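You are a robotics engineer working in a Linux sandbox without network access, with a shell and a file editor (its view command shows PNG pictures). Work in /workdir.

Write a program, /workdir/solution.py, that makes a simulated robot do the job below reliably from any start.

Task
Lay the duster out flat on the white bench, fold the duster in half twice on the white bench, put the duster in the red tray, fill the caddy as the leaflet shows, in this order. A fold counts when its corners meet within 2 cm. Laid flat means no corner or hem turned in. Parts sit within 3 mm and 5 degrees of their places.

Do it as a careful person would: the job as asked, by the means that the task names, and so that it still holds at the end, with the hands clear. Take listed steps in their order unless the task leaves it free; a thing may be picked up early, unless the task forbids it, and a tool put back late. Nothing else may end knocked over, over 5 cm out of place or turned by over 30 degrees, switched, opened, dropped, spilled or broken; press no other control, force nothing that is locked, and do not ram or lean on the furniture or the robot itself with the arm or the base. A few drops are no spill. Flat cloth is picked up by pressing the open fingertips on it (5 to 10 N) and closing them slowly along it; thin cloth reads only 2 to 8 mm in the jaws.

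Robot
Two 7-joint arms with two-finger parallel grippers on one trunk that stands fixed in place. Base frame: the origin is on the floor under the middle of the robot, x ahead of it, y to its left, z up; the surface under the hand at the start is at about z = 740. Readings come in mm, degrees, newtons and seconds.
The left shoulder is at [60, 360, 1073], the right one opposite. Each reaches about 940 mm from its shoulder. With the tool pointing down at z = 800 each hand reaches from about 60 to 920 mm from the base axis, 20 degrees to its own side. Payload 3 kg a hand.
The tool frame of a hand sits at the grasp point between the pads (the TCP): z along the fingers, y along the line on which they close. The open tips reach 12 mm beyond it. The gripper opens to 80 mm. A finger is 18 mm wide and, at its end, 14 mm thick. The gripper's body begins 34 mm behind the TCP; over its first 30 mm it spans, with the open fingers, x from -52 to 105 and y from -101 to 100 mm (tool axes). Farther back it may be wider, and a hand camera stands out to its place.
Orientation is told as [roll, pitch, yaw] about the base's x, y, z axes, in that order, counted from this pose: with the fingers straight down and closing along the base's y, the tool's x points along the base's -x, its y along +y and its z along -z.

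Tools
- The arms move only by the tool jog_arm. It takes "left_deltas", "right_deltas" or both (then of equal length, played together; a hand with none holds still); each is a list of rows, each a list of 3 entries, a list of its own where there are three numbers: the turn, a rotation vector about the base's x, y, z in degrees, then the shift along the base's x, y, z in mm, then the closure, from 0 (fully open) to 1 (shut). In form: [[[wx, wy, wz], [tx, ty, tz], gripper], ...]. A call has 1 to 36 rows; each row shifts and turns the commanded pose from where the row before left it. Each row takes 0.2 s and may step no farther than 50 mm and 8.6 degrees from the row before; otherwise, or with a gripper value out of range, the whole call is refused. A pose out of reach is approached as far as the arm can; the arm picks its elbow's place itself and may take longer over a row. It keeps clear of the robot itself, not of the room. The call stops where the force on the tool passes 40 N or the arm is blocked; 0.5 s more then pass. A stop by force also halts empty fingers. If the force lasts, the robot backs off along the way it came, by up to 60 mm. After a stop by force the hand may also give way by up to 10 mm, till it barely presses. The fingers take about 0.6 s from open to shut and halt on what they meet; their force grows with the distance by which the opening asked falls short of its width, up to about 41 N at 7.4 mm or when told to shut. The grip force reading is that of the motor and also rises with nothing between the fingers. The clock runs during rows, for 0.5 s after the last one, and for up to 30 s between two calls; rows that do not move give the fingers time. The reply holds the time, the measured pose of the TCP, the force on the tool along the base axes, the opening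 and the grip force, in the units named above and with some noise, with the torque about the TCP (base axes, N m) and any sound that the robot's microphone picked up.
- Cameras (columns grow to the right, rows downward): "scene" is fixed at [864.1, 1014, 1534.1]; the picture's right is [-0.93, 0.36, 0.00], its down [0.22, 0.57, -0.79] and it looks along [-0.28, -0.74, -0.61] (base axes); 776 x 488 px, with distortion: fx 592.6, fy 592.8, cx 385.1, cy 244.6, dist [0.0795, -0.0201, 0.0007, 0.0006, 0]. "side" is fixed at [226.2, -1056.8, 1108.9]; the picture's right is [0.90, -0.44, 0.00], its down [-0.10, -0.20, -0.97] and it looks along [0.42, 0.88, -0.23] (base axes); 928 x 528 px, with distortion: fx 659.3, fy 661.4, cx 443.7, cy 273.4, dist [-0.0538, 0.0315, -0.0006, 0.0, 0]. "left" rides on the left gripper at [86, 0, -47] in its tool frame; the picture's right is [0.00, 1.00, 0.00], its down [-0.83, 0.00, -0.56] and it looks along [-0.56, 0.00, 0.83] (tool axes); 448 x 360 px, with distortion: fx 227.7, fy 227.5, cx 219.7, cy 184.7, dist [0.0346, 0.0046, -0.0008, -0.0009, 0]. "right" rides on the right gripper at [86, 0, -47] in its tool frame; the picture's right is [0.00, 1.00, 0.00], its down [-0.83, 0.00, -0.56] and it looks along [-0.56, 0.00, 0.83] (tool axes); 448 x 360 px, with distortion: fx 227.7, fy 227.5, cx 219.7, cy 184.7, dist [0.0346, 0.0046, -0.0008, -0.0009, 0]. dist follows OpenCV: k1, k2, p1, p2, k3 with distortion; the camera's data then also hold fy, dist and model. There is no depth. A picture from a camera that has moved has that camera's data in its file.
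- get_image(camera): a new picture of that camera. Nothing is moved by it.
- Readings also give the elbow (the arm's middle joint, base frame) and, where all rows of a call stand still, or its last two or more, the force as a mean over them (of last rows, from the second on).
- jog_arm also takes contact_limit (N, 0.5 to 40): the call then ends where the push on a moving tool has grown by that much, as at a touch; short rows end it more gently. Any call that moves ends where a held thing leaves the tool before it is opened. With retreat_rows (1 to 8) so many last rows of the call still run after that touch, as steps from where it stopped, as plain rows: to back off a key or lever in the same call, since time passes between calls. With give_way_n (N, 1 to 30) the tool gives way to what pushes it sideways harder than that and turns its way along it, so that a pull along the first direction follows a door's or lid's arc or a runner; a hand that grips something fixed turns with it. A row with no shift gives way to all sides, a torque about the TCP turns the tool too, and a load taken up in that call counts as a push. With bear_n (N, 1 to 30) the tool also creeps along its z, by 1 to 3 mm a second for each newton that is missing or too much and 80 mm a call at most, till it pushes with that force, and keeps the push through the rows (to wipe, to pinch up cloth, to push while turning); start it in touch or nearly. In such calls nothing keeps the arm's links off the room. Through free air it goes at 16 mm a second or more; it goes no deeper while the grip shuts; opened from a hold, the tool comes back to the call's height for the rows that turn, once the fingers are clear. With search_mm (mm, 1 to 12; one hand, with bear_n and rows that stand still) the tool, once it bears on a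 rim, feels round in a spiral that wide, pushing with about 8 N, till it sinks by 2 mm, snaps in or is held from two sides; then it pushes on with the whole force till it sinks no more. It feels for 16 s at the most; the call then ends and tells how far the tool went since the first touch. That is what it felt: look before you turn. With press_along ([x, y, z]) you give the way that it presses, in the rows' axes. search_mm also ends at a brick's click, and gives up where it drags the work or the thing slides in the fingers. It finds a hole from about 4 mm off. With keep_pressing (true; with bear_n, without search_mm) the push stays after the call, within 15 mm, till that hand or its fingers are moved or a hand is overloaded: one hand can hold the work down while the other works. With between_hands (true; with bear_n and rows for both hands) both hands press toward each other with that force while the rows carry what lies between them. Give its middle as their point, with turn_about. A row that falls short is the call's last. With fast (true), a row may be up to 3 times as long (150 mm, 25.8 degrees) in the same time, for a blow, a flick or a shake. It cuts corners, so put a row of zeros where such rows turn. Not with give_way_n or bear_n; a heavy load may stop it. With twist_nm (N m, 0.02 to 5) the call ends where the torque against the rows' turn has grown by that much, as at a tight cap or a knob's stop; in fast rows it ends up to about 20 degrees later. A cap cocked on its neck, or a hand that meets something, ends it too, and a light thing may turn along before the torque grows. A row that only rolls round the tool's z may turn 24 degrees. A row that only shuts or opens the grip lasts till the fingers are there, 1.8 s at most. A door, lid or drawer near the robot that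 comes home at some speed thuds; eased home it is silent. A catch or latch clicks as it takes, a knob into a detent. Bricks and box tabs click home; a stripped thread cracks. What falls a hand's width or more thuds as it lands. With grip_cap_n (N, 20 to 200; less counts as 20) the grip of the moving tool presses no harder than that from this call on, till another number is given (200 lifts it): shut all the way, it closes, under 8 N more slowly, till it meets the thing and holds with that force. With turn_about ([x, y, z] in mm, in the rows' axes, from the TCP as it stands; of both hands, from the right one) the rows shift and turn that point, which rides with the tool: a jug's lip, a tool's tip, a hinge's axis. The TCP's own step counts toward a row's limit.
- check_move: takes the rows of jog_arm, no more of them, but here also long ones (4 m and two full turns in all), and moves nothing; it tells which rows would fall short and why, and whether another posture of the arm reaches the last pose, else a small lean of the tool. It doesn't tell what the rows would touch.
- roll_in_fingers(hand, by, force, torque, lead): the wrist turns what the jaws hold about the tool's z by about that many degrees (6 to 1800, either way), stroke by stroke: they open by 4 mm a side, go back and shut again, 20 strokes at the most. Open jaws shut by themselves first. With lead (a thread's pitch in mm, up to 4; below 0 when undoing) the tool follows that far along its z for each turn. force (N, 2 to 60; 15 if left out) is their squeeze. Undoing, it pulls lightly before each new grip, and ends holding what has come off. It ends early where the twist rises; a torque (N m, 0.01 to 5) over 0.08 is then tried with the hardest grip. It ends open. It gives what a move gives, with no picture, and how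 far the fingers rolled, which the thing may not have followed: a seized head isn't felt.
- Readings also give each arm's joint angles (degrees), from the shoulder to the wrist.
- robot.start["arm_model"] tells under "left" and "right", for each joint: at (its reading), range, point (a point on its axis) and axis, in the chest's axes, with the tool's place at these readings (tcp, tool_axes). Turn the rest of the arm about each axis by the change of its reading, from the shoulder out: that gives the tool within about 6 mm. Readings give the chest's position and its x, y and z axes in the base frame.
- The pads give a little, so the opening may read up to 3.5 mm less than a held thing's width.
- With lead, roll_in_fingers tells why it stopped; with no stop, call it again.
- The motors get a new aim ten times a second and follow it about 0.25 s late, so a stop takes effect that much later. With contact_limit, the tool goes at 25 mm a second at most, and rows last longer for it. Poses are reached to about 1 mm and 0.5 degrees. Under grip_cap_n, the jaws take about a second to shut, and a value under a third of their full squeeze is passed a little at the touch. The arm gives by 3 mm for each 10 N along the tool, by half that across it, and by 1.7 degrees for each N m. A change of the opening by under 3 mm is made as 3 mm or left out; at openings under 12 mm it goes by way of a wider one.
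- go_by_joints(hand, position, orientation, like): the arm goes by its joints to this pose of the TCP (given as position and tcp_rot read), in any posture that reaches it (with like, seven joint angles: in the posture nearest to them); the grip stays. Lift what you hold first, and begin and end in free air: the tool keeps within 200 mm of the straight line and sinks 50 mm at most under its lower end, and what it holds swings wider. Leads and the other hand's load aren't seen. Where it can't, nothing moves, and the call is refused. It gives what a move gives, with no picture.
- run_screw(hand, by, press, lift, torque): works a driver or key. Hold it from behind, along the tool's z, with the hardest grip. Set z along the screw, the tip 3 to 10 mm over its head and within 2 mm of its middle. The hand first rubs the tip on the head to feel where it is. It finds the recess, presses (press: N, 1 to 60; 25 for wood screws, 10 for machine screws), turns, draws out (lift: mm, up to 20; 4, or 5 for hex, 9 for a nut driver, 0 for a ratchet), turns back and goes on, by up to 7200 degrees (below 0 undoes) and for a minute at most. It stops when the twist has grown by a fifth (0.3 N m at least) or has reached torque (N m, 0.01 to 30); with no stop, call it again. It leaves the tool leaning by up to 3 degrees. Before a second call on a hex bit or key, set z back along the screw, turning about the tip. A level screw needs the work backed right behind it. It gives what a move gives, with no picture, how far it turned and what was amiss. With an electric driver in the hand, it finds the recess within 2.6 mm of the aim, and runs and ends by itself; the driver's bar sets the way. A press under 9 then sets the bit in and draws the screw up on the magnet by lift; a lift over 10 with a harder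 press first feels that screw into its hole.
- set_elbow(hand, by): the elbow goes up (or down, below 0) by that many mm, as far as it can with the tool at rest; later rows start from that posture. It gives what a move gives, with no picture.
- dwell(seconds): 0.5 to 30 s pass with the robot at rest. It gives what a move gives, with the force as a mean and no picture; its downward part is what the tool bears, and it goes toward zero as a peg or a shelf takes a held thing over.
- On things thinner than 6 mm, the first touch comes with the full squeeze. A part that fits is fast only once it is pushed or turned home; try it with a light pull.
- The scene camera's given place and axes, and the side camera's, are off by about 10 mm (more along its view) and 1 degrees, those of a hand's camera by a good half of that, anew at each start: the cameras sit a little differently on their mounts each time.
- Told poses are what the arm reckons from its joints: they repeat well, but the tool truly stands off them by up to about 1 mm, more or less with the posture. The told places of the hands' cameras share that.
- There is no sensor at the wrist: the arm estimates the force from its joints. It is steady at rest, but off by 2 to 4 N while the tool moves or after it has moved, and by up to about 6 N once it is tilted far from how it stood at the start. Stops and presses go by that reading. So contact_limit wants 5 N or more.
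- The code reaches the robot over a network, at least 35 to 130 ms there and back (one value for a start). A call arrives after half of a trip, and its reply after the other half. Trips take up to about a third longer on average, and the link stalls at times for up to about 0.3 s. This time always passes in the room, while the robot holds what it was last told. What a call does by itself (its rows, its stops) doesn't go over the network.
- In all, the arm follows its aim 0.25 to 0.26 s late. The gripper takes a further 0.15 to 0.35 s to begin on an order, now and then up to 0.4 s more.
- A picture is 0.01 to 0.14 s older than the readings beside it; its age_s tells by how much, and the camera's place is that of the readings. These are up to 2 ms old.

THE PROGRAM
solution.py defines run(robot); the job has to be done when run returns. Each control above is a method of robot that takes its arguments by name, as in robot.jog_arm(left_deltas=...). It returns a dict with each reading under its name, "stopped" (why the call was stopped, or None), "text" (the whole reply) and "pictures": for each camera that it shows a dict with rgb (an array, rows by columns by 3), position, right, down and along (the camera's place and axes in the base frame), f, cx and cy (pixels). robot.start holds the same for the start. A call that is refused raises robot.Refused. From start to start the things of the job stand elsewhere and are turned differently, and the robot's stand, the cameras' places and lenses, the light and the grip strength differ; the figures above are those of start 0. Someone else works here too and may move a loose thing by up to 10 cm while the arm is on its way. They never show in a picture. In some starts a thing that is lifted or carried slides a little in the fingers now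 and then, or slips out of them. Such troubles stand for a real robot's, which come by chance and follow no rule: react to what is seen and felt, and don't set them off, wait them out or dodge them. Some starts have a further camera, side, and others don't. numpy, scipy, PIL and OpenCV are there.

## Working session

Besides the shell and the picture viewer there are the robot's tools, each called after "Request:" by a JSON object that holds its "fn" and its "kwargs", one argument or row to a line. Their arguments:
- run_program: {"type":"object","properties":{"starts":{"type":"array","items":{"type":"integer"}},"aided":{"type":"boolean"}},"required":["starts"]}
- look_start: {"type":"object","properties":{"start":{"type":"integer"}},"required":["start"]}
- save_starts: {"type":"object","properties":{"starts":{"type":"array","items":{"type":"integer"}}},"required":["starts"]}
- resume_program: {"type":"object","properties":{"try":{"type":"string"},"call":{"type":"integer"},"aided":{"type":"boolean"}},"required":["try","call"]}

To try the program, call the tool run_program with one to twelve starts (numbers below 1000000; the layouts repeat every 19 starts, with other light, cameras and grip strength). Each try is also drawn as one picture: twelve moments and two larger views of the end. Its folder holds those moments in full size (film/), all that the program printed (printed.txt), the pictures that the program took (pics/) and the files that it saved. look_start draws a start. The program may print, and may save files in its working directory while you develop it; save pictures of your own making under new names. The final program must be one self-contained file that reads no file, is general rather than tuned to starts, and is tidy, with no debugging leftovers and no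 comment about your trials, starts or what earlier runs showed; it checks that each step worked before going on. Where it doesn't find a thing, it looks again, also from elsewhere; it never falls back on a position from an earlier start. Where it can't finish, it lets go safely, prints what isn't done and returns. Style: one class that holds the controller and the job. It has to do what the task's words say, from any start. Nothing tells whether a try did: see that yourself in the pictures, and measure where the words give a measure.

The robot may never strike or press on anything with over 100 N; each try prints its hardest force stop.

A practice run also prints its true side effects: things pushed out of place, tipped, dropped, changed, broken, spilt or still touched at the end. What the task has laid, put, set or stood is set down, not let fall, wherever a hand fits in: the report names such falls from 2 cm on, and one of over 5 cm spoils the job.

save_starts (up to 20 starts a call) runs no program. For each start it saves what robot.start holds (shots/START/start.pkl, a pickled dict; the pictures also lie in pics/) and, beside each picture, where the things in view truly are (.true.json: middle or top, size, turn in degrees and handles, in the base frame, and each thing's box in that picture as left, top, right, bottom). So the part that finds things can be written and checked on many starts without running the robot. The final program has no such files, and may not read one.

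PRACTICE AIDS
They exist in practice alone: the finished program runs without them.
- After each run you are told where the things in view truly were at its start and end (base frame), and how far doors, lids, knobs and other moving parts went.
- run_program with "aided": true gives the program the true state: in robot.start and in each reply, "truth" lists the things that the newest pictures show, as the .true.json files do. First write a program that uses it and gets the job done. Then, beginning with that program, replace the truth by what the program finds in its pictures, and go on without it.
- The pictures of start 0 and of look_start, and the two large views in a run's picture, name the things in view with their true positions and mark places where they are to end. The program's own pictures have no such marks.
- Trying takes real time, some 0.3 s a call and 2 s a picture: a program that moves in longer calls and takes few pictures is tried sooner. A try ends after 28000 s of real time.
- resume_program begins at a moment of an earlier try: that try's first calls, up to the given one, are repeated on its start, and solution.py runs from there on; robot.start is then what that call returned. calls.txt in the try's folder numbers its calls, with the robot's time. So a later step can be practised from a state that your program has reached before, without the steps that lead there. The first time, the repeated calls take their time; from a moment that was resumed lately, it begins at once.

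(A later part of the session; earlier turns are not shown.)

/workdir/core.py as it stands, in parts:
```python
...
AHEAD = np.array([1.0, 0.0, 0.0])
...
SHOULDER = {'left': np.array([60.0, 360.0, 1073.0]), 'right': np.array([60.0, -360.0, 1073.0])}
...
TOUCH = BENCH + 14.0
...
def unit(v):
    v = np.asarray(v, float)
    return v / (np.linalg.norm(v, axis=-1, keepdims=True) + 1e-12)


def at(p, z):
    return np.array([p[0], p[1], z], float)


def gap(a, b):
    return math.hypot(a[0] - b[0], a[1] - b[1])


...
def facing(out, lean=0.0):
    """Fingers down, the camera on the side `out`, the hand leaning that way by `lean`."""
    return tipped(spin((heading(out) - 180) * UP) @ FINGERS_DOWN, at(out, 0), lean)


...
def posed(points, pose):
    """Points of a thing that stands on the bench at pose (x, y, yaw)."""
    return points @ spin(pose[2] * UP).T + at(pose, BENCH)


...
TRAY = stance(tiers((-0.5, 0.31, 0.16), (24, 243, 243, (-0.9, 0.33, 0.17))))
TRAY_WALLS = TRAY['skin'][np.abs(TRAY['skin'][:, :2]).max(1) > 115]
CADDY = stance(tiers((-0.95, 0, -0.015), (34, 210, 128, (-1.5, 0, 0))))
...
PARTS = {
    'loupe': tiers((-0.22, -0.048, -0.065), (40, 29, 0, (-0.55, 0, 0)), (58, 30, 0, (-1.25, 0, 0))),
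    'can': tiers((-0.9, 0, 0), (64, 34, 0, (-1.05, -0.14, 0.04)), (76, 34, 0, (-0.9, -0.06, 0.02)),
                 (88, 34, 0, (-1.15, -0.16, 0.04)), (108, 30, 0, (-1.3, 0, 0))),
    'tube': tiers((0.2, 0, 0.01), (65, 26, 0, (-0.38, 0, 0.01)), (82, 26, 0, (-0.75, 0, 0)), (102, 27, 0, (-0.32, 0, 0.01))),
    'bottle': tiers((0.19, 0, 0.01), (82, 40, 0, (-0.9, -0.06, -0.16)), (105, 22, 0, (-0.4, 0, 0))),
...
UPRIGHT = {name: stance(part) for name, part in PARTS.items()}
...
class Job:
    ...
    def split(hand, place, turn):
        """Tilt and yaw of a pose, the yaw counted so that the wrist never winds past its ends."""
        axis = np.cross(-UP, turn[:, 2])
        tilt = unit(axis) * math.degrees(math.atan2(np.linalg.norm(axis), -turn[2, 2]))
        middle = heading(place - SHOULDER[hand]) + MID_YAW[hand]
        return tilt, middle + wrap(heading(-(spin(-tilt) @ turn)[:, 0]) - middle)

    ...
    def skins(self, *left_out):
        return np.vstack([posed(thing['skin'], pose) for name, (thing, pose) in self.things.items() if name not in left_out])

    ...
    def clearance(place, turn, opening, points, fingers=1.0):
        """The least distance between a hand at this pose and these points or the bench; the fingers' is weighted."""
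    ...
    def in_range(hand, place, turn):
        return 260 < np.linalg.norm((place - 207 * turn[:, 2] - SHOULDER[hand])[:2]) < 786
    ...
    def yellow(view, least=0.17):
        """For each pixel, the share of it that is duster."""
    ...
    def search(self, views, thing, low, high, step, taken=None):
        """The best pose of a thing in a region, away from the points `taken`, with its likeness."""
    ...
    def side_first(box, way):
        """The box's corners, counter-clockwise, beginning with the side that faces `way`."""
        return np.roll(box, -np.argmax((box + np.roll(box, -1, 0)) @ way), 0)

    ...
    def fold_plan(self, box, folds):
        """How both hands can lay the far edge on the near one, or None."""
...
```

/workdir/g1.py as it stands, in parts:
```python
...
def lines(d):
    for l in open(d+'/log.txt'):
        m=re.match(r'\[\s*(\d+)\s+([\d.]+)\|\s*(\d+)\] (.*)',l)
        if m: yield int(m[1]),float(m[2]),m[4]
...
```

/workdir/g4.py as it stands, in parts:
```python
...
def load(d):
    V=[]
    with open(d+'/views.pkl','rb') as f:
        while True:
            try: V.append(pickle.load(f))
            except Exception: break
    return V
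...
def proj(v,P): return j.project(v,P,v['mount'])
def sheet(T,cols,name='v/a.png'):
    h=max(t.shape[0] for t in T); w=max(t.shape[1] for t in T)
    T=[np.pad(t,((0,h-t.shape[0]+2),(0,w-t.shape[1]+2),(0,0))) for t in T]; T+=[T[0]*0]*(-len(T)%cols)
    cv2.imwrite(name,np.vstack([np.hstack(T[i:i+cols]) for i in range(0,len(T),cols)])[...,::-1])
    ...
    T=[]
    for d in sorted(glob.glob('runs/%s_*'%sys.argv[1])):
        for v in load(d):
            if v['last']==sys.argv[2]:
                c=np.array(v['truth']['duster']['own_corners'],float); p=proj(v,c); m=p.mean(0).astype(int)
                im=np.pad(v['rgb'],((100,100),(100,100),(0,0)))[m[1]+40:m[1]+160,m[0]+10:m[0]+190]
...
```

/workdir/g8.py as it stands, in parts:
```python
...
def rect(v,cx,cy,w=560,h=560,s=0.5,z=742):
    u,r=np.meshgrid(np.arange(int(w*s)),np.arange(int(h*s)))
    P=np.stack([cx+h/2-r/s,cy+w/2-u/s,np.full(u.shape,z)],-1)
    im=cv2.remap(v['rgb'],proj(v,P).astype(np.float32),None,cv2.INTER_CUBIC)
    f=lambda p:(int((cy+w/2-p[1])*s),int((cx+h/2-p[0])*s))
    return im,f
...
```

View /workdir/v/a.png

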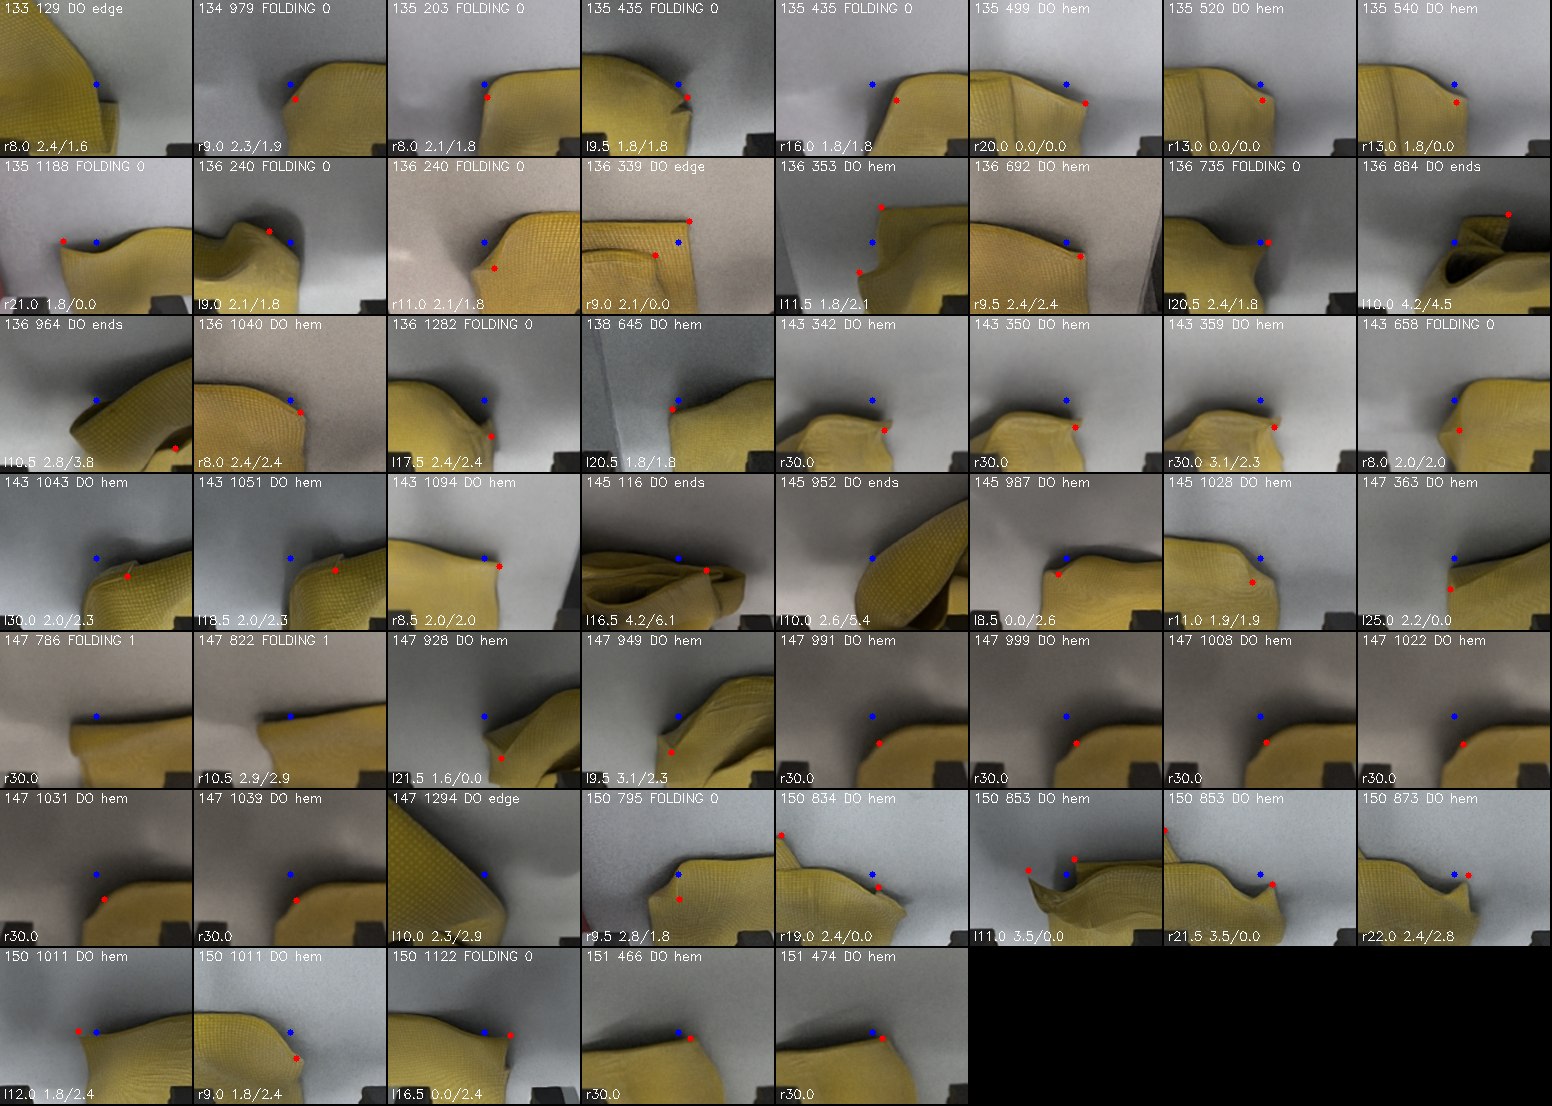

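```bash
cd /workdir && cat > m3.py <<'E'
from g4 import *
from g1 import lines
import re
R=[]
for d in sorted(glob.glob('runs/049_*')+glob.glob('runs/050_*')):
    V={v['n']:v for v in load(d)}; L=list(lines(d)); kind=''
    for i,(n,t,s) in enumerate(L):
        if s.startswith('hem right') and n in V:
            v=V[n]; stop=0; w=None
            for _,_,x in L[i+1:i+14]:
                if x.startswith('STOP') and 'right' in x and '40 N' in x: stop=1
                if x.startswith('pinched'): w=float(re.search(r"'right': ([\d.]+)",x)[1]); break
                if x.startswith('TRUE'): break
            if w is None: continue
            z=v['turn'][:,2]; wr=v['tcp']-207*z; out=core.unit((v['tcp']-core.SHOULDER['right'])*[1,1,0])
            R.append((core.gap(v['tcp'],core.SHOULDER['right']),np.degrees(np.arccos(-z[2])),np.degrees(-z@out),stop,w<0.8))
R=np.array(R)
for lo,hi in((200,330),(330,380),(380,440),(440,500),(500,900)):
    for a,b in((0,5),(5,14),(14,30)):
        m=R[(R[:,0]>=lo)&(R[:,0]<hi)&(R[:,1]>=a)&(R[:,1]<b)]
        if len(m): print(lo,hi,'tilt',a,b,'n',len(m),'radial %.0f'%m[:,2].mean(),'stop %.2f miss %.2f'%(m[:,3].mean(),m[:,4].mean()))
print('miss|stop',R[R[:,3]==1,4].mean(),(R[:,3]==1).sum(),'miss|nostop',R[R[:,3]==0,4].mean())
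E
python3 m3.py; grep -h 'STOP' runs/050_*/log.txt | sed 's/.*STOP//; s/row [0-9]*/row/; s/\[.*//' | sort | uniq -c | sort -rn | head; cat src/d_survey.py | sed -n 75,165p
```

```text
200 330 tilt 5 14 n 55 radial 1 stop 0.42 miss 0.18
200 330 tilt 14 30 n 1 radial 1 stop 0.00 miss 0.00
330 380 tilt 5 14 n 55 radial -1 stop 0.44 miss 0.18
330 380 tilt 14 30 n 1 radial -7 stop 0.00 miss 0.00
380 440 tilt 5 14 n 41 radial -3 stop 0.32 miss 0.22
380 440 tilt 14 30 n 2 radial -8 stop 0.00 miss 0.00
440 500 tilt 5 14 n 9 radial -4 stop 0.22 miss 0.00
500 900 tilt 0 5 n 10 radial 0 stop 0.00 miss 0.10
500 900 tilt 5 14 n 149 radial 4 stop 0.00 miss 0.10
500 900 tilt 14 30 n 29 radial 8 stop 0.00 miss 0.07
miss|stop 0.11290322580645161 62 miss|nostop 0.13793103448275862
    160  stopped in row (right hand): the force on the tool passed its limit at 40 N (the reading 
     55  stopped in row (left hand): the force on the tool changed by as much as was asked; the c 
     33  stopped in row (right hand): the force on the tool changed by as much as was asked; the  
     11  stopped in row (right hand): the held thing left the tool; the commanded pose is now the 
      3  stopped in row (right hand): the force on the tool changed by as much as was asked; the 
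      3  stopped in row (left hand): the force on the tool passed its limit at 40 N (the readings 
      2  stopped in row (right hand): the force on the tool passed its limit at 46 N (the reading 
      2  stopped in row (right hand): the force on the tool passed its limit at 44 N (the reading 
      2  stopped in row (left hand): the held thing left the tool; the commanded pose is now the  
      1  stopped in row (right hand): the force on the tool passed its limit at 76 N (the reading 
        """The picture with the heaped duster painted over, since its colour is near the brush's."""
        bulk = np.vstack([heap[::8] + BENCH * UP, heap[::8] * 0.8 + heap.mean(0) * 0.2 + (BENCH + 55) * UP])
        cover = cv2.convexHull(self.project(view, bulk).astype(np.int32))
        return dict(view, tones=cv2.fillConvexPoly(view['tones'].copy(), cover, (0, 0, 0)))

    def find_parts(self, views, names, heap=None):
        """Finds these parts, the clearest first; one that is faint or may have fallen is looked at from close by."""
        for name in names:
            self.things.pop(name, None)

        def best(name, pictures):
            if name == 'brush' and heap is not None:
                pictures = [self.blanked(view, heap) for view in pictures]
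            low, high = self.bench_area(8)
            return max(((thing,) + self.search(pictures, thing, low + (0, 300), high - (150, 0), 6, self.skins())
                        for thing in [UPRIGHT[name]] + LYING[name] * (self.misses[name] > 0)), key=lambda find: find[2])

        found = {name: best(name, views) for name in names}
        for name in sorted(names, key=lambda n: -found[n][2]):
            thing, pose, score = found[name]
            if np.linalg.norm(self.skins()[:, :2] - pose[:2], axis=1).min() < 14:
                thing, pose, score = best(name, views)
            seen = views
            for spot in [pose] + [(self.near_edge + x, y) for x, y in ((150, 140), (150, 440), (200, -100))]:
                if score > 0.3 and (seen is not views or not self.misses[name]):
                    break
                seen = [self.look(left=(spot, out, 330, 22))[0] for out in (150, 260)]
                thing, pose, score = best(name, seen)
            self.note('part', name, thing['upright'], pose.round(), round(found[name][2], 2), round(score, 2), self.probe(name, pose))
            if score > 0.25:
                self.things[name] = thing, self.settle(seen, thing, pose)[0]

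    # ---------------------------------------------------------------- the tray

    def see_tray(self, near=None, distance=400.0):
        """Looks down on the tray, from elsewhere too if it isn't at `near`; returns its pose and the picture."""
        near = self.things['tray'][1] if near is None else near
        others = [(560, -330), (820, -450), (560, -50), (450, -480)]
        for tries in range(8):
            view = self.look(right=(near, 180, distance, np.clip((near[0] - 620) / 9, 0, 36)))[0]
            outline = self.patch(view, self.red, TRAY['height'])
            if outline is None:
                near, distance = others[tries % len(others)], 500.0
                continue
            near, sides, yaw = cv2.minAreaRect(outline[:, :2].astype(np.float32))
            self.note('see_tray', np.round(near), np.round(sides), round(yaw))
            if np.abs(np.subtract(sides, TRAY['girth'])).max() < 28:
                pose = self.settle([view], TRAY, np.r_[near, wrap(yaw, 90)], (8, 4, 2))[0]
                self.things['tray'] = TRAY, pose
                self.note('tray', pose.round(1), self.probe('tray', pose))
                return pose, view
            distance = 500.0
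        raise GiveUp('the red tray was not found')

    def slide_tray(self, goal):
        """Takes the tray by its rim, away from the duster, and slides it to `goal`, in stages if no one hold reaches."""
        for _ in range(6):
            tray, view = self.see_tray()
            if gap(tray, goal) < 16:
                return
            holds, duster = [], self.patch(view, self.yellow, 14.0)
            for side in range(0, 360, 90):
                outward = ray(tray[2] + side)
                place = at(tray, BENCH + 23) + outward * 121
                turn = facing(self.out_for('right', place, outward))
                for share in np.arange(1, 0.2, -0.1):
                    travel = at(goal[:2] - tray[:2], 0) * share
                    if all(300 < gap(p, SHOULDER['right']) < 778 for p in (place, place + travel)):
                        crowded = 0 if duster is None else max(0.0, self.depth_in(duster, place) + 30) / 12
                        holds.append((share + 0.2 * abs(unit(travel) @ outward) - crowded, place, turn, travel))
                        break
            for _, place, turn, travel in sorted(holds, key=lambda hold: -hold[0]):
                down = [(at(place, 900), turn, 0.72), (at(place, BENCH + 46),)]
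                along = [(place + travel + UP,)]
                if not self.reachable({'right': down + along}):
                    continue
                if self.move({'right': down}) and self.move({'right': (place,)}, 6, contact_limit=8):
                    self.jaws({'right': 0})
                    if 1.5 < self.width('right') < 9:
                        self.tray_home = tray if self.tray_home is None else self.tray_home
                        self.move({'right': along}, 30)
                        self.things['tray'] = TRAY, tray + at(self.place('right') - place, 0)
                    self.jaws({'right': 20})
                self.shift({'right': 60 * UP})
                break
        raise GiveUp('the tray could not be slid to its place')
```

```bash
cd /workdir && grep -h -B5 -A2 -E 'limit at (76|4[4-9]|5[0-9]) N' runs/050_*/log.txt | cut -c1-200 | head -60; grep -h -o -E 'limit at (4[1-9]|[5-9][0-9]|1[0-9][0-9]) N' runs/04[89]_*/log.txt | sort | uniq -c
```

```text
[484 801.4|2481] spread 0.68 stale 0 draws 0 fumbles 0
[485 801.4|2482] DO hem 29 [([521.0, -15.0], 45, 5.2), ([427.0, -329.0], 45, 5.2)] lean 10
[487 804.3|2489] hem left -5.0 eff [[-41.5, 1.1]]
[488 804.3|2493] hem right -2.0 eff [[42.6, 3.1]]
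[489 806.2|2497] press {'left': (754.7, 0.5), 'right': (754.6, 1.9)}
[490 807.3|2502] STOP stopped in row 4 (right hand): the force on the tool passed its limit at 44 N (the reading [ 449. -290.  756.] [1.1, 1.8, 6.4]
[492 813.8|2519] STOP stopped in row 2 (right hand): the held thing left the tool; the commanded pose is now the [ 449. -290.  774.] [0.6, -0.6, 0.4]
[492 813.8|2519] pinched {'left': 1.9, 'right': 0.0} [] dip 2
--
[368 615.5|1781] hem left -1.5 eff [[-10.2, 4.3]]
[369 615.5|1784] hem right 2.5 eff [[10.8, 9.0]]
[370 617.0|1787] STOP stopped in row 5 (right hand): the force on the tool passed its limit at 40 N (the reading [ 373. -384.  754.] [-2.6, 0.5, 1.8]
[370 617.0|1787] press {'left': (754.0, -7.5), 'right': (754.5, -8.0)}
[371 618.2|1791] press {'left': (753.9, -1.3), 'right': (753.8, -0.6)}
[372 619.4|1796] STOP stopped in row 4 (right hand): the force on the tool passed its limit at 46 N (the reading [ 368. -384.  755.] [-0.3, 0.8, 1.3]
[374 621.7|1807] pinched {'left': 2.1, 'right': 1.8} [] dip 2
[379 635.5|1853] TRUE [[671, -102, 770], [711, -397, 745], [382, -424, 743], [388, -87, 741]] top 770.0 open 0.94
--
[737 1356.5|3772] DO hem 81 [([412.0, -2.0], 13, 5.2), ([429.0, -330.0], 13, 5.2)] lean 20
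[739 1359.8|3779] hem left -3.0 eff [[-12.6, 6.4]]
[740 1359.8|3782] hem right -0.5 eff [[10.5, 5.1]]
[741 1361.9|3786] press {'left': (753.9, -3.0), 'right': (754.4, 6.8)}
[742 1363.1|3789] press {'left': (753.8, -0.8), 'right': (754.7, -1.1)}
[743 1364.6|3794] STOP stopped in row 5 (left hand): the force on the tool passed its limit at 49 N (the readings [ 445. -317.  756.] [0.3, 0.7, 0.2]
[745 1366.8|3804] pinched {'left': 2.1, 'right': 0.0} [] dip 2
[749 1372.5|3820] TRUE [[751, -306, 748], [426, -320, 751], [388, -7, 754], [713, 19, 741]] top 754.0 open 0.96
--
[508 898.9|2865] DO hem 87 [([337.0, -87.0], np.float64(48.06119596487796), 5.2), ([326.0, -417.0], np.float64(13.0), 5.2)] lean 10
[510 903.1|2873] hem left -3.0 eff [[-21.2, -27.9]]
[511 903.1|2877] hem right 2.5 eff [[12.4, 5.1]]
[512 905.0|2882] press {'left': (754.5, 0.1), 'right': (754.5, 5.4)}
[513 906.1|2885] press {'left': (754.5, 0.4), 'right': (754.7, -1.6)}
[514 907.4|2889] STOP stopped in row 4 (right hand): the force on the tool passed its limit at 46 N (the reading [ 341. -406.  759.] [0.6, -3.2, 4.6]
[515 908.0|2892] STOP stopped in row 1 (right hand): the force on the tool passed its limit at 70 N (the reading [ 339. -404.  757.] [-2.1, 1.3, -7.9]
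[516 909.0|2897] STOP stopped in row 1 (right hand): the force on the tool passed its limit at 76 N (the reading [ 339. -402.  759.] [-2.7, -2.3, 0.9]
[516 909.0|2897] pinched {'left': 1.9, 'right': 0.0} [] dip 2
[517 910.0|2900] STOP stopped in row 1 (right hand): the force on the tool passed its limit at 55 N (the reading [ 338. -401.  759.] [-3.1, -1.6, 2.8]
[518 911.0|2904] STOP stopped in row 1 (right hand): the force on the tool passed its limit at 56 N (the reading [ 337. -399.  758.] [-1.3, -1.6, 1.1]
[518 911.0|2904] right joints [-46.0, 19.0, 43.0, 167.0, 61.0, -4.0, -152.0]
[520 915.0|2917] right unwound [-7.0, -30.0, -6.0, 147.0, -3.0, 63.0, -101.0]
--
[246 428.9|1265] DO hem 90 [([388.0, -50.0], 13, 5.2), ([377.0, -384.0], 13, 5.2)] lean 10
[248 432.0|1271] hem left 3.0 eff [[-10.4, 6.5]]
[249 432.0|1274] hem right -0.5 eff [[14.6, 3.5]]
[250 433.8|1277] press {'left': (753.8, 0.9), 'right': (754.4, 5.1)}
[251 435.0|1280] press {'left': (753.8, 0.8), 'right': (754.5, 1.8)}
[252 436.2|1283] STOP stopped in row 4 (right hand): the force on the tool passed its limit at 51 N (the reading [ 389. -372.  755.] [-1.1, -0.2, 4.2]
[254 443.2|1303] pinched {'left': 2.0, 'right': 0.0} [] dip 2
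[256 445.7|1310] right joints [-17.0, 16.0, 23.0, 161.0, 74.0, 3.0, -156.0]
--
[262 446.4|1430] STOP stopped in row 6 (right hand): the force on the tool passed its limit at 40 N (the reading [ 333. -202.  756.] [-1.0, 1.4, -2.2]
[262 446.4|1430] press {'right': (755.9, -8.8)}
[263 448.0|1436] STOP stopped in row 3 (right hand): the force on the tool passed its limit at 40 N (the reading [ 334. -201.  757.] [-0.8, -0.1, -0.5]
[263 448.0|1436] press {'right': (756.6, -7.1)}
[264 449.2|1441] press {'right': (756.0, -4.9)}
[265 450.1|1445] STOP stopped in row 3 (right hand): the force on the tool passed its limit at 44 N (the reading [ 336. -201.  756.] [-2.1, -0.7, 7.4]
[265 450.1|1445] press {'right': (755.7, 0.8)}
[267 453.4|1463] pinched {'right': 2.4} () dip 0.0
      1 limit at 42 N
      2 limit at 47 N
```

```bash
cd /workdir && cat > m4.py <<'E'
import sys,re,numpy as np,pickle
from g4 import load
from g1 import lines
import core
from core import *
d='runs/050_start%s'%sys.argv[1]
V=load(d); T=V[-1]['truth']
class J(Job):
    def __init__(s): s.things={}; s.bite=0
    def reachable(s,w): return True
    def note(s,*a): pass
j=J()
def true(name):
    for k,t in T.items():
        if k.split()[-1]==name: return np.r_[t['centre'][:2],t.get('yaw',0)]
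B=T['white bench_top']['top']; j.near_edge,j.right_edge=B[0]-340,B[1]-590
j.things['tray']=TRAY,true('tray'); j.things['caddy']=CADDY,true('caddy')
for k in PARTS: j.things[k]=UPRIGHT[k],true(k)
print({k:v[1].round().tolist() for k,v in j.things.items()})
for n,t,s in lines(d):
    if s.startswith('leaflet') or s.startswith('zone') or 'aside' in s: print(s[:100])
    if s.startswith('NOFOLD 0'):
        box=np.column_stack([np.array(eval(s[9:])),np.zeros(4)]); fr,fl,nl,nr=j.side_first(box,AHEAD)
        print(t,fr,fl,'plan',j.fold_plan(box,0) is not None)
        inward=unit(nl+nr-fl-fr); out=unit(fl-fr)
        for h,p,way in (('left',fl,out),('right',fr,-out)):
            for op in (50,36):
                place=p-way*13+inward*(5.2+25-op/2)
                print('  ',h,op,[(lean,int(j.in_range(h,place,facing(way,lean))),round(j.clearance(at(place,TOUCH),facing(way,lean),op,j.skins('tray'))),round(j.clearance(at(place,TOUCH+3),facing(way,lean),op,posed(TRAY_WALLS,j.things['tray'][1])))) for lean in (10,6,0,20)])
E
python3 m4.py 138 2>&1 | cut -c1-200 | head -30; python3 m4.py 136 | cut -c1-200|head -9; python3 m4.py 134 | cut -c1-200 | head -9;  python3 m4.py 143 | cut -c1-200; sed -n '/def clear_zone/,/def fill_caddy/p' src/g_caddy.py
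```

```text
{'tray': [945.0, -490.0, -89.0], 'caddy': [704.0, 179.0, 116.0], 'loupe': [689.0, 447.0, -84.0], 'can': [554.0, 224.0, 12.0], 'tube': [494.0, 371.0, 94.0], 'bottle': [466.0, 270.0, 69.0], 'pot': [601.
zone [ 594. -171.    0.] parking [ 955. -493.    0.]
1097.1 [ 753. -360.    0.] [761. -30.   0.] plan False
   left 50 [(10, 0, 13, 56), (6, 0, 20, 59), (0, 0, 32, 61), (20, 1, 2, 35)]
   left 36 [(10, 1, 10, 56), (6, 0, 18, 59), (0, 0, 30, 61), (20, 1, 2, 35)]
   right 50 [(10, 1, 53, 23), (6, 1, 56, 25), (0, 1, 58, 27), (20, 1, 32, 19)]
   right 36 [(10, 1, 53, 23), (6, 1, 56, 25), (0, 1, 58, 27), (20, 1, 32, 19)]
1249.2 [ 771. -332.    0.] [766.  -3.   0.] plan True
   left 50 [(10, 1, 10, 56), (6, 1, 17, 59), (0, 0, 29, 61), (20, 1, 0, 35)]
   left 36 [(10, 1, 11, 56), (6, 1, 18, 59), (0, 0, 29, 61), (20, 1, 0, 35)]
   right 50 [(10, 1, 53, 34), (6, 1, 56, 37), (0, 1, 58, 41), (20, 1, 32, 27)]
   right 36 [(10, 1, 53, 34), (6, 1, 56, 37), (0, 1, 58, 41), (20, 1, 32, 28)]
1302.5 [ 769. -331.    0.] [765.  -2.   0.] plan True
   left 50 [(10, 1, 10, 56), (6, 1, 18, 59), (0, 0, 29, 61), (20, 1, 0, 35)]
   left 36 [(10, 1, 11, 56), (6, 1, 18, 59), (0, 0, 29, 61), (20, 1, 0, 35)]
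   right 50 [(10, 1, 53, 35), (6, 1, 56, 38), (0, 1, 58, 42), (20, 1, 32, 28)]
   right 36 [(10, 1, 53, 35), (6, 1, 56, 38), (0, 1, 58, 42), (20, 1, 32, 28)]
1356.5 [ 761. -321.    0.] [740.   9.   0.] plan True
   left 50 [(10, 1, 10, 56), (6, 1, 17, 59), (0, 1, 29, 61), (20, 1, 0, 35)]
   left 36 [(10, 1, 10, 56), (6, 1, 18, 59), (0, 1, 29, 61), (20, 1, 0, 35)]
   right 50 [(10, 1, 53, 46), (6, 1, 56, 49), (0, 1, 58, 53), (20, 1, 32, 35)]
   right 36 [(10, 1, 53, 46), (6, 1, 56, 49), (0, 1, 58, 53), (20, 1, 32, 35)]
1399.7 [ 752. -307.    0.] [720.  27.   0.] plan True
   left 50 [(10, 1, 9, 56), (6, 1, 17, 59), (0, 1, 28, 61), (20, 1, 0, 35)]
   left 36 [(10, 1, 9, 56), (6, 1, 18, 59), (0, 1, 28, 61), (20, 1, 0, 35)]
   right 50 [(10, 1, 53, 53), (6, 1, 56, 57), (0, 1, 58, 61), (20, 1, 32, 35)]
   right 36 [(10, 1, 53, 56), (6, 1, 56, 59), (0, 1, 58, 61), (20, 1, 32, 35)]
{'tray': [916.0, -495.0, -90.0], 'caddy': [662.0, 286.0, -173.0], 'loupe': [429.0, 62.0, -109.0], 'can': [561.0, 433.0, 146.0], 'tube': [423.0, 260.0, -133.0], 'bottle': [450.0, 202.0, 91.0], 'pot': [
zone [ 545. -258.    0.] parking [ 917. -494.    0.]
610.7 [ 694. -421.    0.] [723. -95.   0.] plan False
   left 50 [(10, 0, 53, 56), (6, 0, 56, 59), (0, 0, 58, 61), (20, 1, 32, 35)]
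   left 36 [(10, 1, 53, 56), (6, 0, 56, 59), (0, 0, 58, 61), (20, 1, 32, 35)]
   right 50 [(10, 1, 53, 25), (6, 1, 56, 26), (0, 1, 58, 27), (20, 1, 32, 19)]
   right 36 [(10, 1, 53, 27), (6, 1, 56, 28), (0, 1, 58, 28), (20, 1, 32, 22)]
{'tray': [916.0, -493.0, -90.0], 'caddy': [615.0, 269.0, 142.0], 'loupe': [432.0, 415.0, 81.0], 'can': [422.0, 74.0, 111.0], 'tube': [372.0, 362.0, -125.0], 'bottle': [440.0, 329.0, 83.0], 'pot': [399
zone [ 544. -227.    0.] parking [ 916. -494.    0.]
862.5 [ 719. -387.    0.] [728. -58.   0.] plan False
   left 50 [(10, 1, 53, 56), (6, 1, 56, 59), (0, 0, 58, 61), (20, 1, 32, 35)]
   left 36 [(10, 1, 53, 56), (6, 1, 56, 59), (0, 1, 58, 61), (20, 1, 32, 35)]
   right 50 [(10, 1, 53, 24), (6, 1, 56, 25), (0, 1, 58, 27), (20, 1, 32, 18)]
   right 36 [(10, 1, 53, 24), (6, 1, 56, 25), (0, 1, 58, 27), (20, 1, 32, 18)]
900.9 [ 719. -388.    0.] [728. -59.   0.] plan False
   left 50 [(10, 1, 53, 56), (6, 1, 56, 59), (0, 0, 58, 61), (20, 1, 32, 35)]
{'tray': [752.0, -494.0, -90.0], 'caddy': [720.0, 296.0, 38.0], 'loupe': [443.0, 259.0, 122.0], 'can': [493.0, 125.0, -135.0], 'tube': [543.0, 407.0, 70.0], 'bottle': [660.0, 444.0, 112.0], 'pot': [54
zone [ 592. -175.    0.] parking [ 955. -495.    0.]
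1090.7 [ 760. -344.    0.] [772. -20.   0.] plan False
   left 50 [(10, 0, 53, 56), (6, 0, 56, 59), (0, 0, 58, 61), (20, 1, 32, 35)]
   left 36 [(10, 0, 53, 56), (6, 0, 56, 59), (0, 0, 58, 61), (20, 1, 32, 35)]
   right 50 [(10, 1, 53, 26), (6, 1, 56, 28), (0, 1, 58, 29), (20, 1, 32, 19)]
   right 36 [(10, 1, 53, 26), (6, 1, 56, 28), (0, 1, 58, 30), (20, 1, 32, 19)]
    def clear_zone(self, heap):
        """Sets aside the parts that stand where the duster and the hands need room."""
        for _ in range(10):
            edges = {name: posed(thing['skin'], pose)[:, 1].min() for name, (thing, pose) in self.things.items() if name in PARTS}
            close = sorted((name for name in edges if edges[name] < self.zone[1] + 280), key=lambda name: edges[name] + 100 * self.misses[name])
            if not close:
                return
            if not self.things[close[0]][0]['upright']:
                self.stand_up(self.fallen_grips(close[0]))
            elif self.set_aside(close[0]):
                continue
            self.misses[close[0]] += 1
            self.see_parts(list(PARTS), heap)

    def put_in(self, name, grips):
        """Moves one part from the bench into its pocket; tells whether that worked."""
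        grip = self.fetch(name, grips, self.pocket(name))
        if grip is None:
            return False
        (take, put, lean), caddy = grip, self.things['caddy'][1]
        fine, agreement = self.settle([self.picture('left')], CADDY, caddy, (6, 3, 2))
        self.note('caddy', put, (fine - caddy).round(1), agreement.round(2), self.probe('caddy', fine), self.probe('pocket', name, fine))
        if agreement[0] > 0.4:
            self.things['caddy'] = CADDY, fine
            if self.seat(name, put + fine[2] - caddy[2], lean):
                self.release(name)
                self.things[name] = SEATED[name], self.pocket(name)
                return True
        self.stand(name, self.things[name][1], take, lean)
        return False

    def fill_caddy(self):
```

```bash
cd /workdir && cat > m5.py <<'E'
from g4 import *
from core import *
for d in sorted(glob.glob('runs/050_*')):
    for v in load(d):
        if v['last']=='layer':
            R=v['turn']; out=R[:,1]*np.sign(R[0,1])
            Y=Job.yellow(v,0.075); r=[]
            for ya,yb,za,zb in ((7,15,14,19),(9,17,13.5,17),(5,11,16,22)):
                y,z=np.meshgrid(np.arange(ya,yb,0.5)+v['width']/2,np.arange(za,zb,0.5))
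                P=v['tcp']+9*R[:,0]+y[...,None]*out+z[...,None]*R[:,2]
                r.append((cv2.remap(Y,proj(v,P).astype(np.float32),None,cv2.INTER_LINEAR)>0.5).mean())
            print(d[14:],v['n'],np.round(r,2))
E
python3 m5.py
cat > m6.py <<'E'
from g4 import *
from g1 import lines
from g8 import rect
import re,ast,sys
T=[]
for d in sorted(sum((glob.glob('runs/%s_*'%r) for r in sys.argv[1].split(',')),[])):
    V={v['n']:v for v in load(d)}; L=list(lines(d))
    for i,(n,t,s) in enumerate(L):
        if s.startswith('VERDICT 2') and n in V:
            v=V[n]; c=np.array(v['truth']['duster']['own_corners'],float); sh=[x for _,_,x in L[i-3:i] if x.startswith('sheet')][-1]
            box=np.array(ast.literal_eval(sh[6:sh.index(' folds')])); m=box.mean(0)
            im,f=rect(v,m[0],m[1],220,220,0.86,750)
            for p in c: cv2.circle(im,f(p),2,(255,0,0),-1)
            w=s.split(); cv2.putText(im,'%s %d %s e%s c%s'%(d[14:],t,w[3][0],w[5],sh.split()[-1]),(2,11),0,0.42,(255,0,0),1)
            cv2.putText(im,re.sub(r'\s+',' ',re.search(r'folds 2 (\[.*?\])',sh)[1].replace('.','')),(2,184),0,0.42,(255,0,0),1); T.append(im)
print(len(T)); sheet(T,8)
E
python3 m6.py 048,049,050
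```

```text
133 170 [0. 0. 0.]
134 260 [1. 1. 1.]
134 433 [1.   0.96 1.  ]
134 635 [0. 0. 0.]
134 734 [0. 0. 0.]
135 519 [0. 0. 0.]
136 292 [0. 0. 0.]
136 664 [0. 0. 0.]
138 426 [0. 0. 0.]
141 156 [0.38 0.54 0.44]
142 248 [1.   0.85 1.  ]
142 400 [1.   0.95 1.  ]
143 447 [0. 0. 0.]
143 654 [0. 0. 0.]
145 238 [0. 0. 0.]
145 352 [1. 1. 1.]
145 491 [0. 0. 0.]
145 649 [0. 0. 0.]
147 141 [0.34 0.25 0.41]
147 332 [0. 0. 0.]
147 483 [0. 0. 0.]
150 241 [0.88 0.99 0.62]
150 735 [0. 0. 0.]
151 344 [0. 0. 0.]
151 572 [0.   0.   0.06]
40
```

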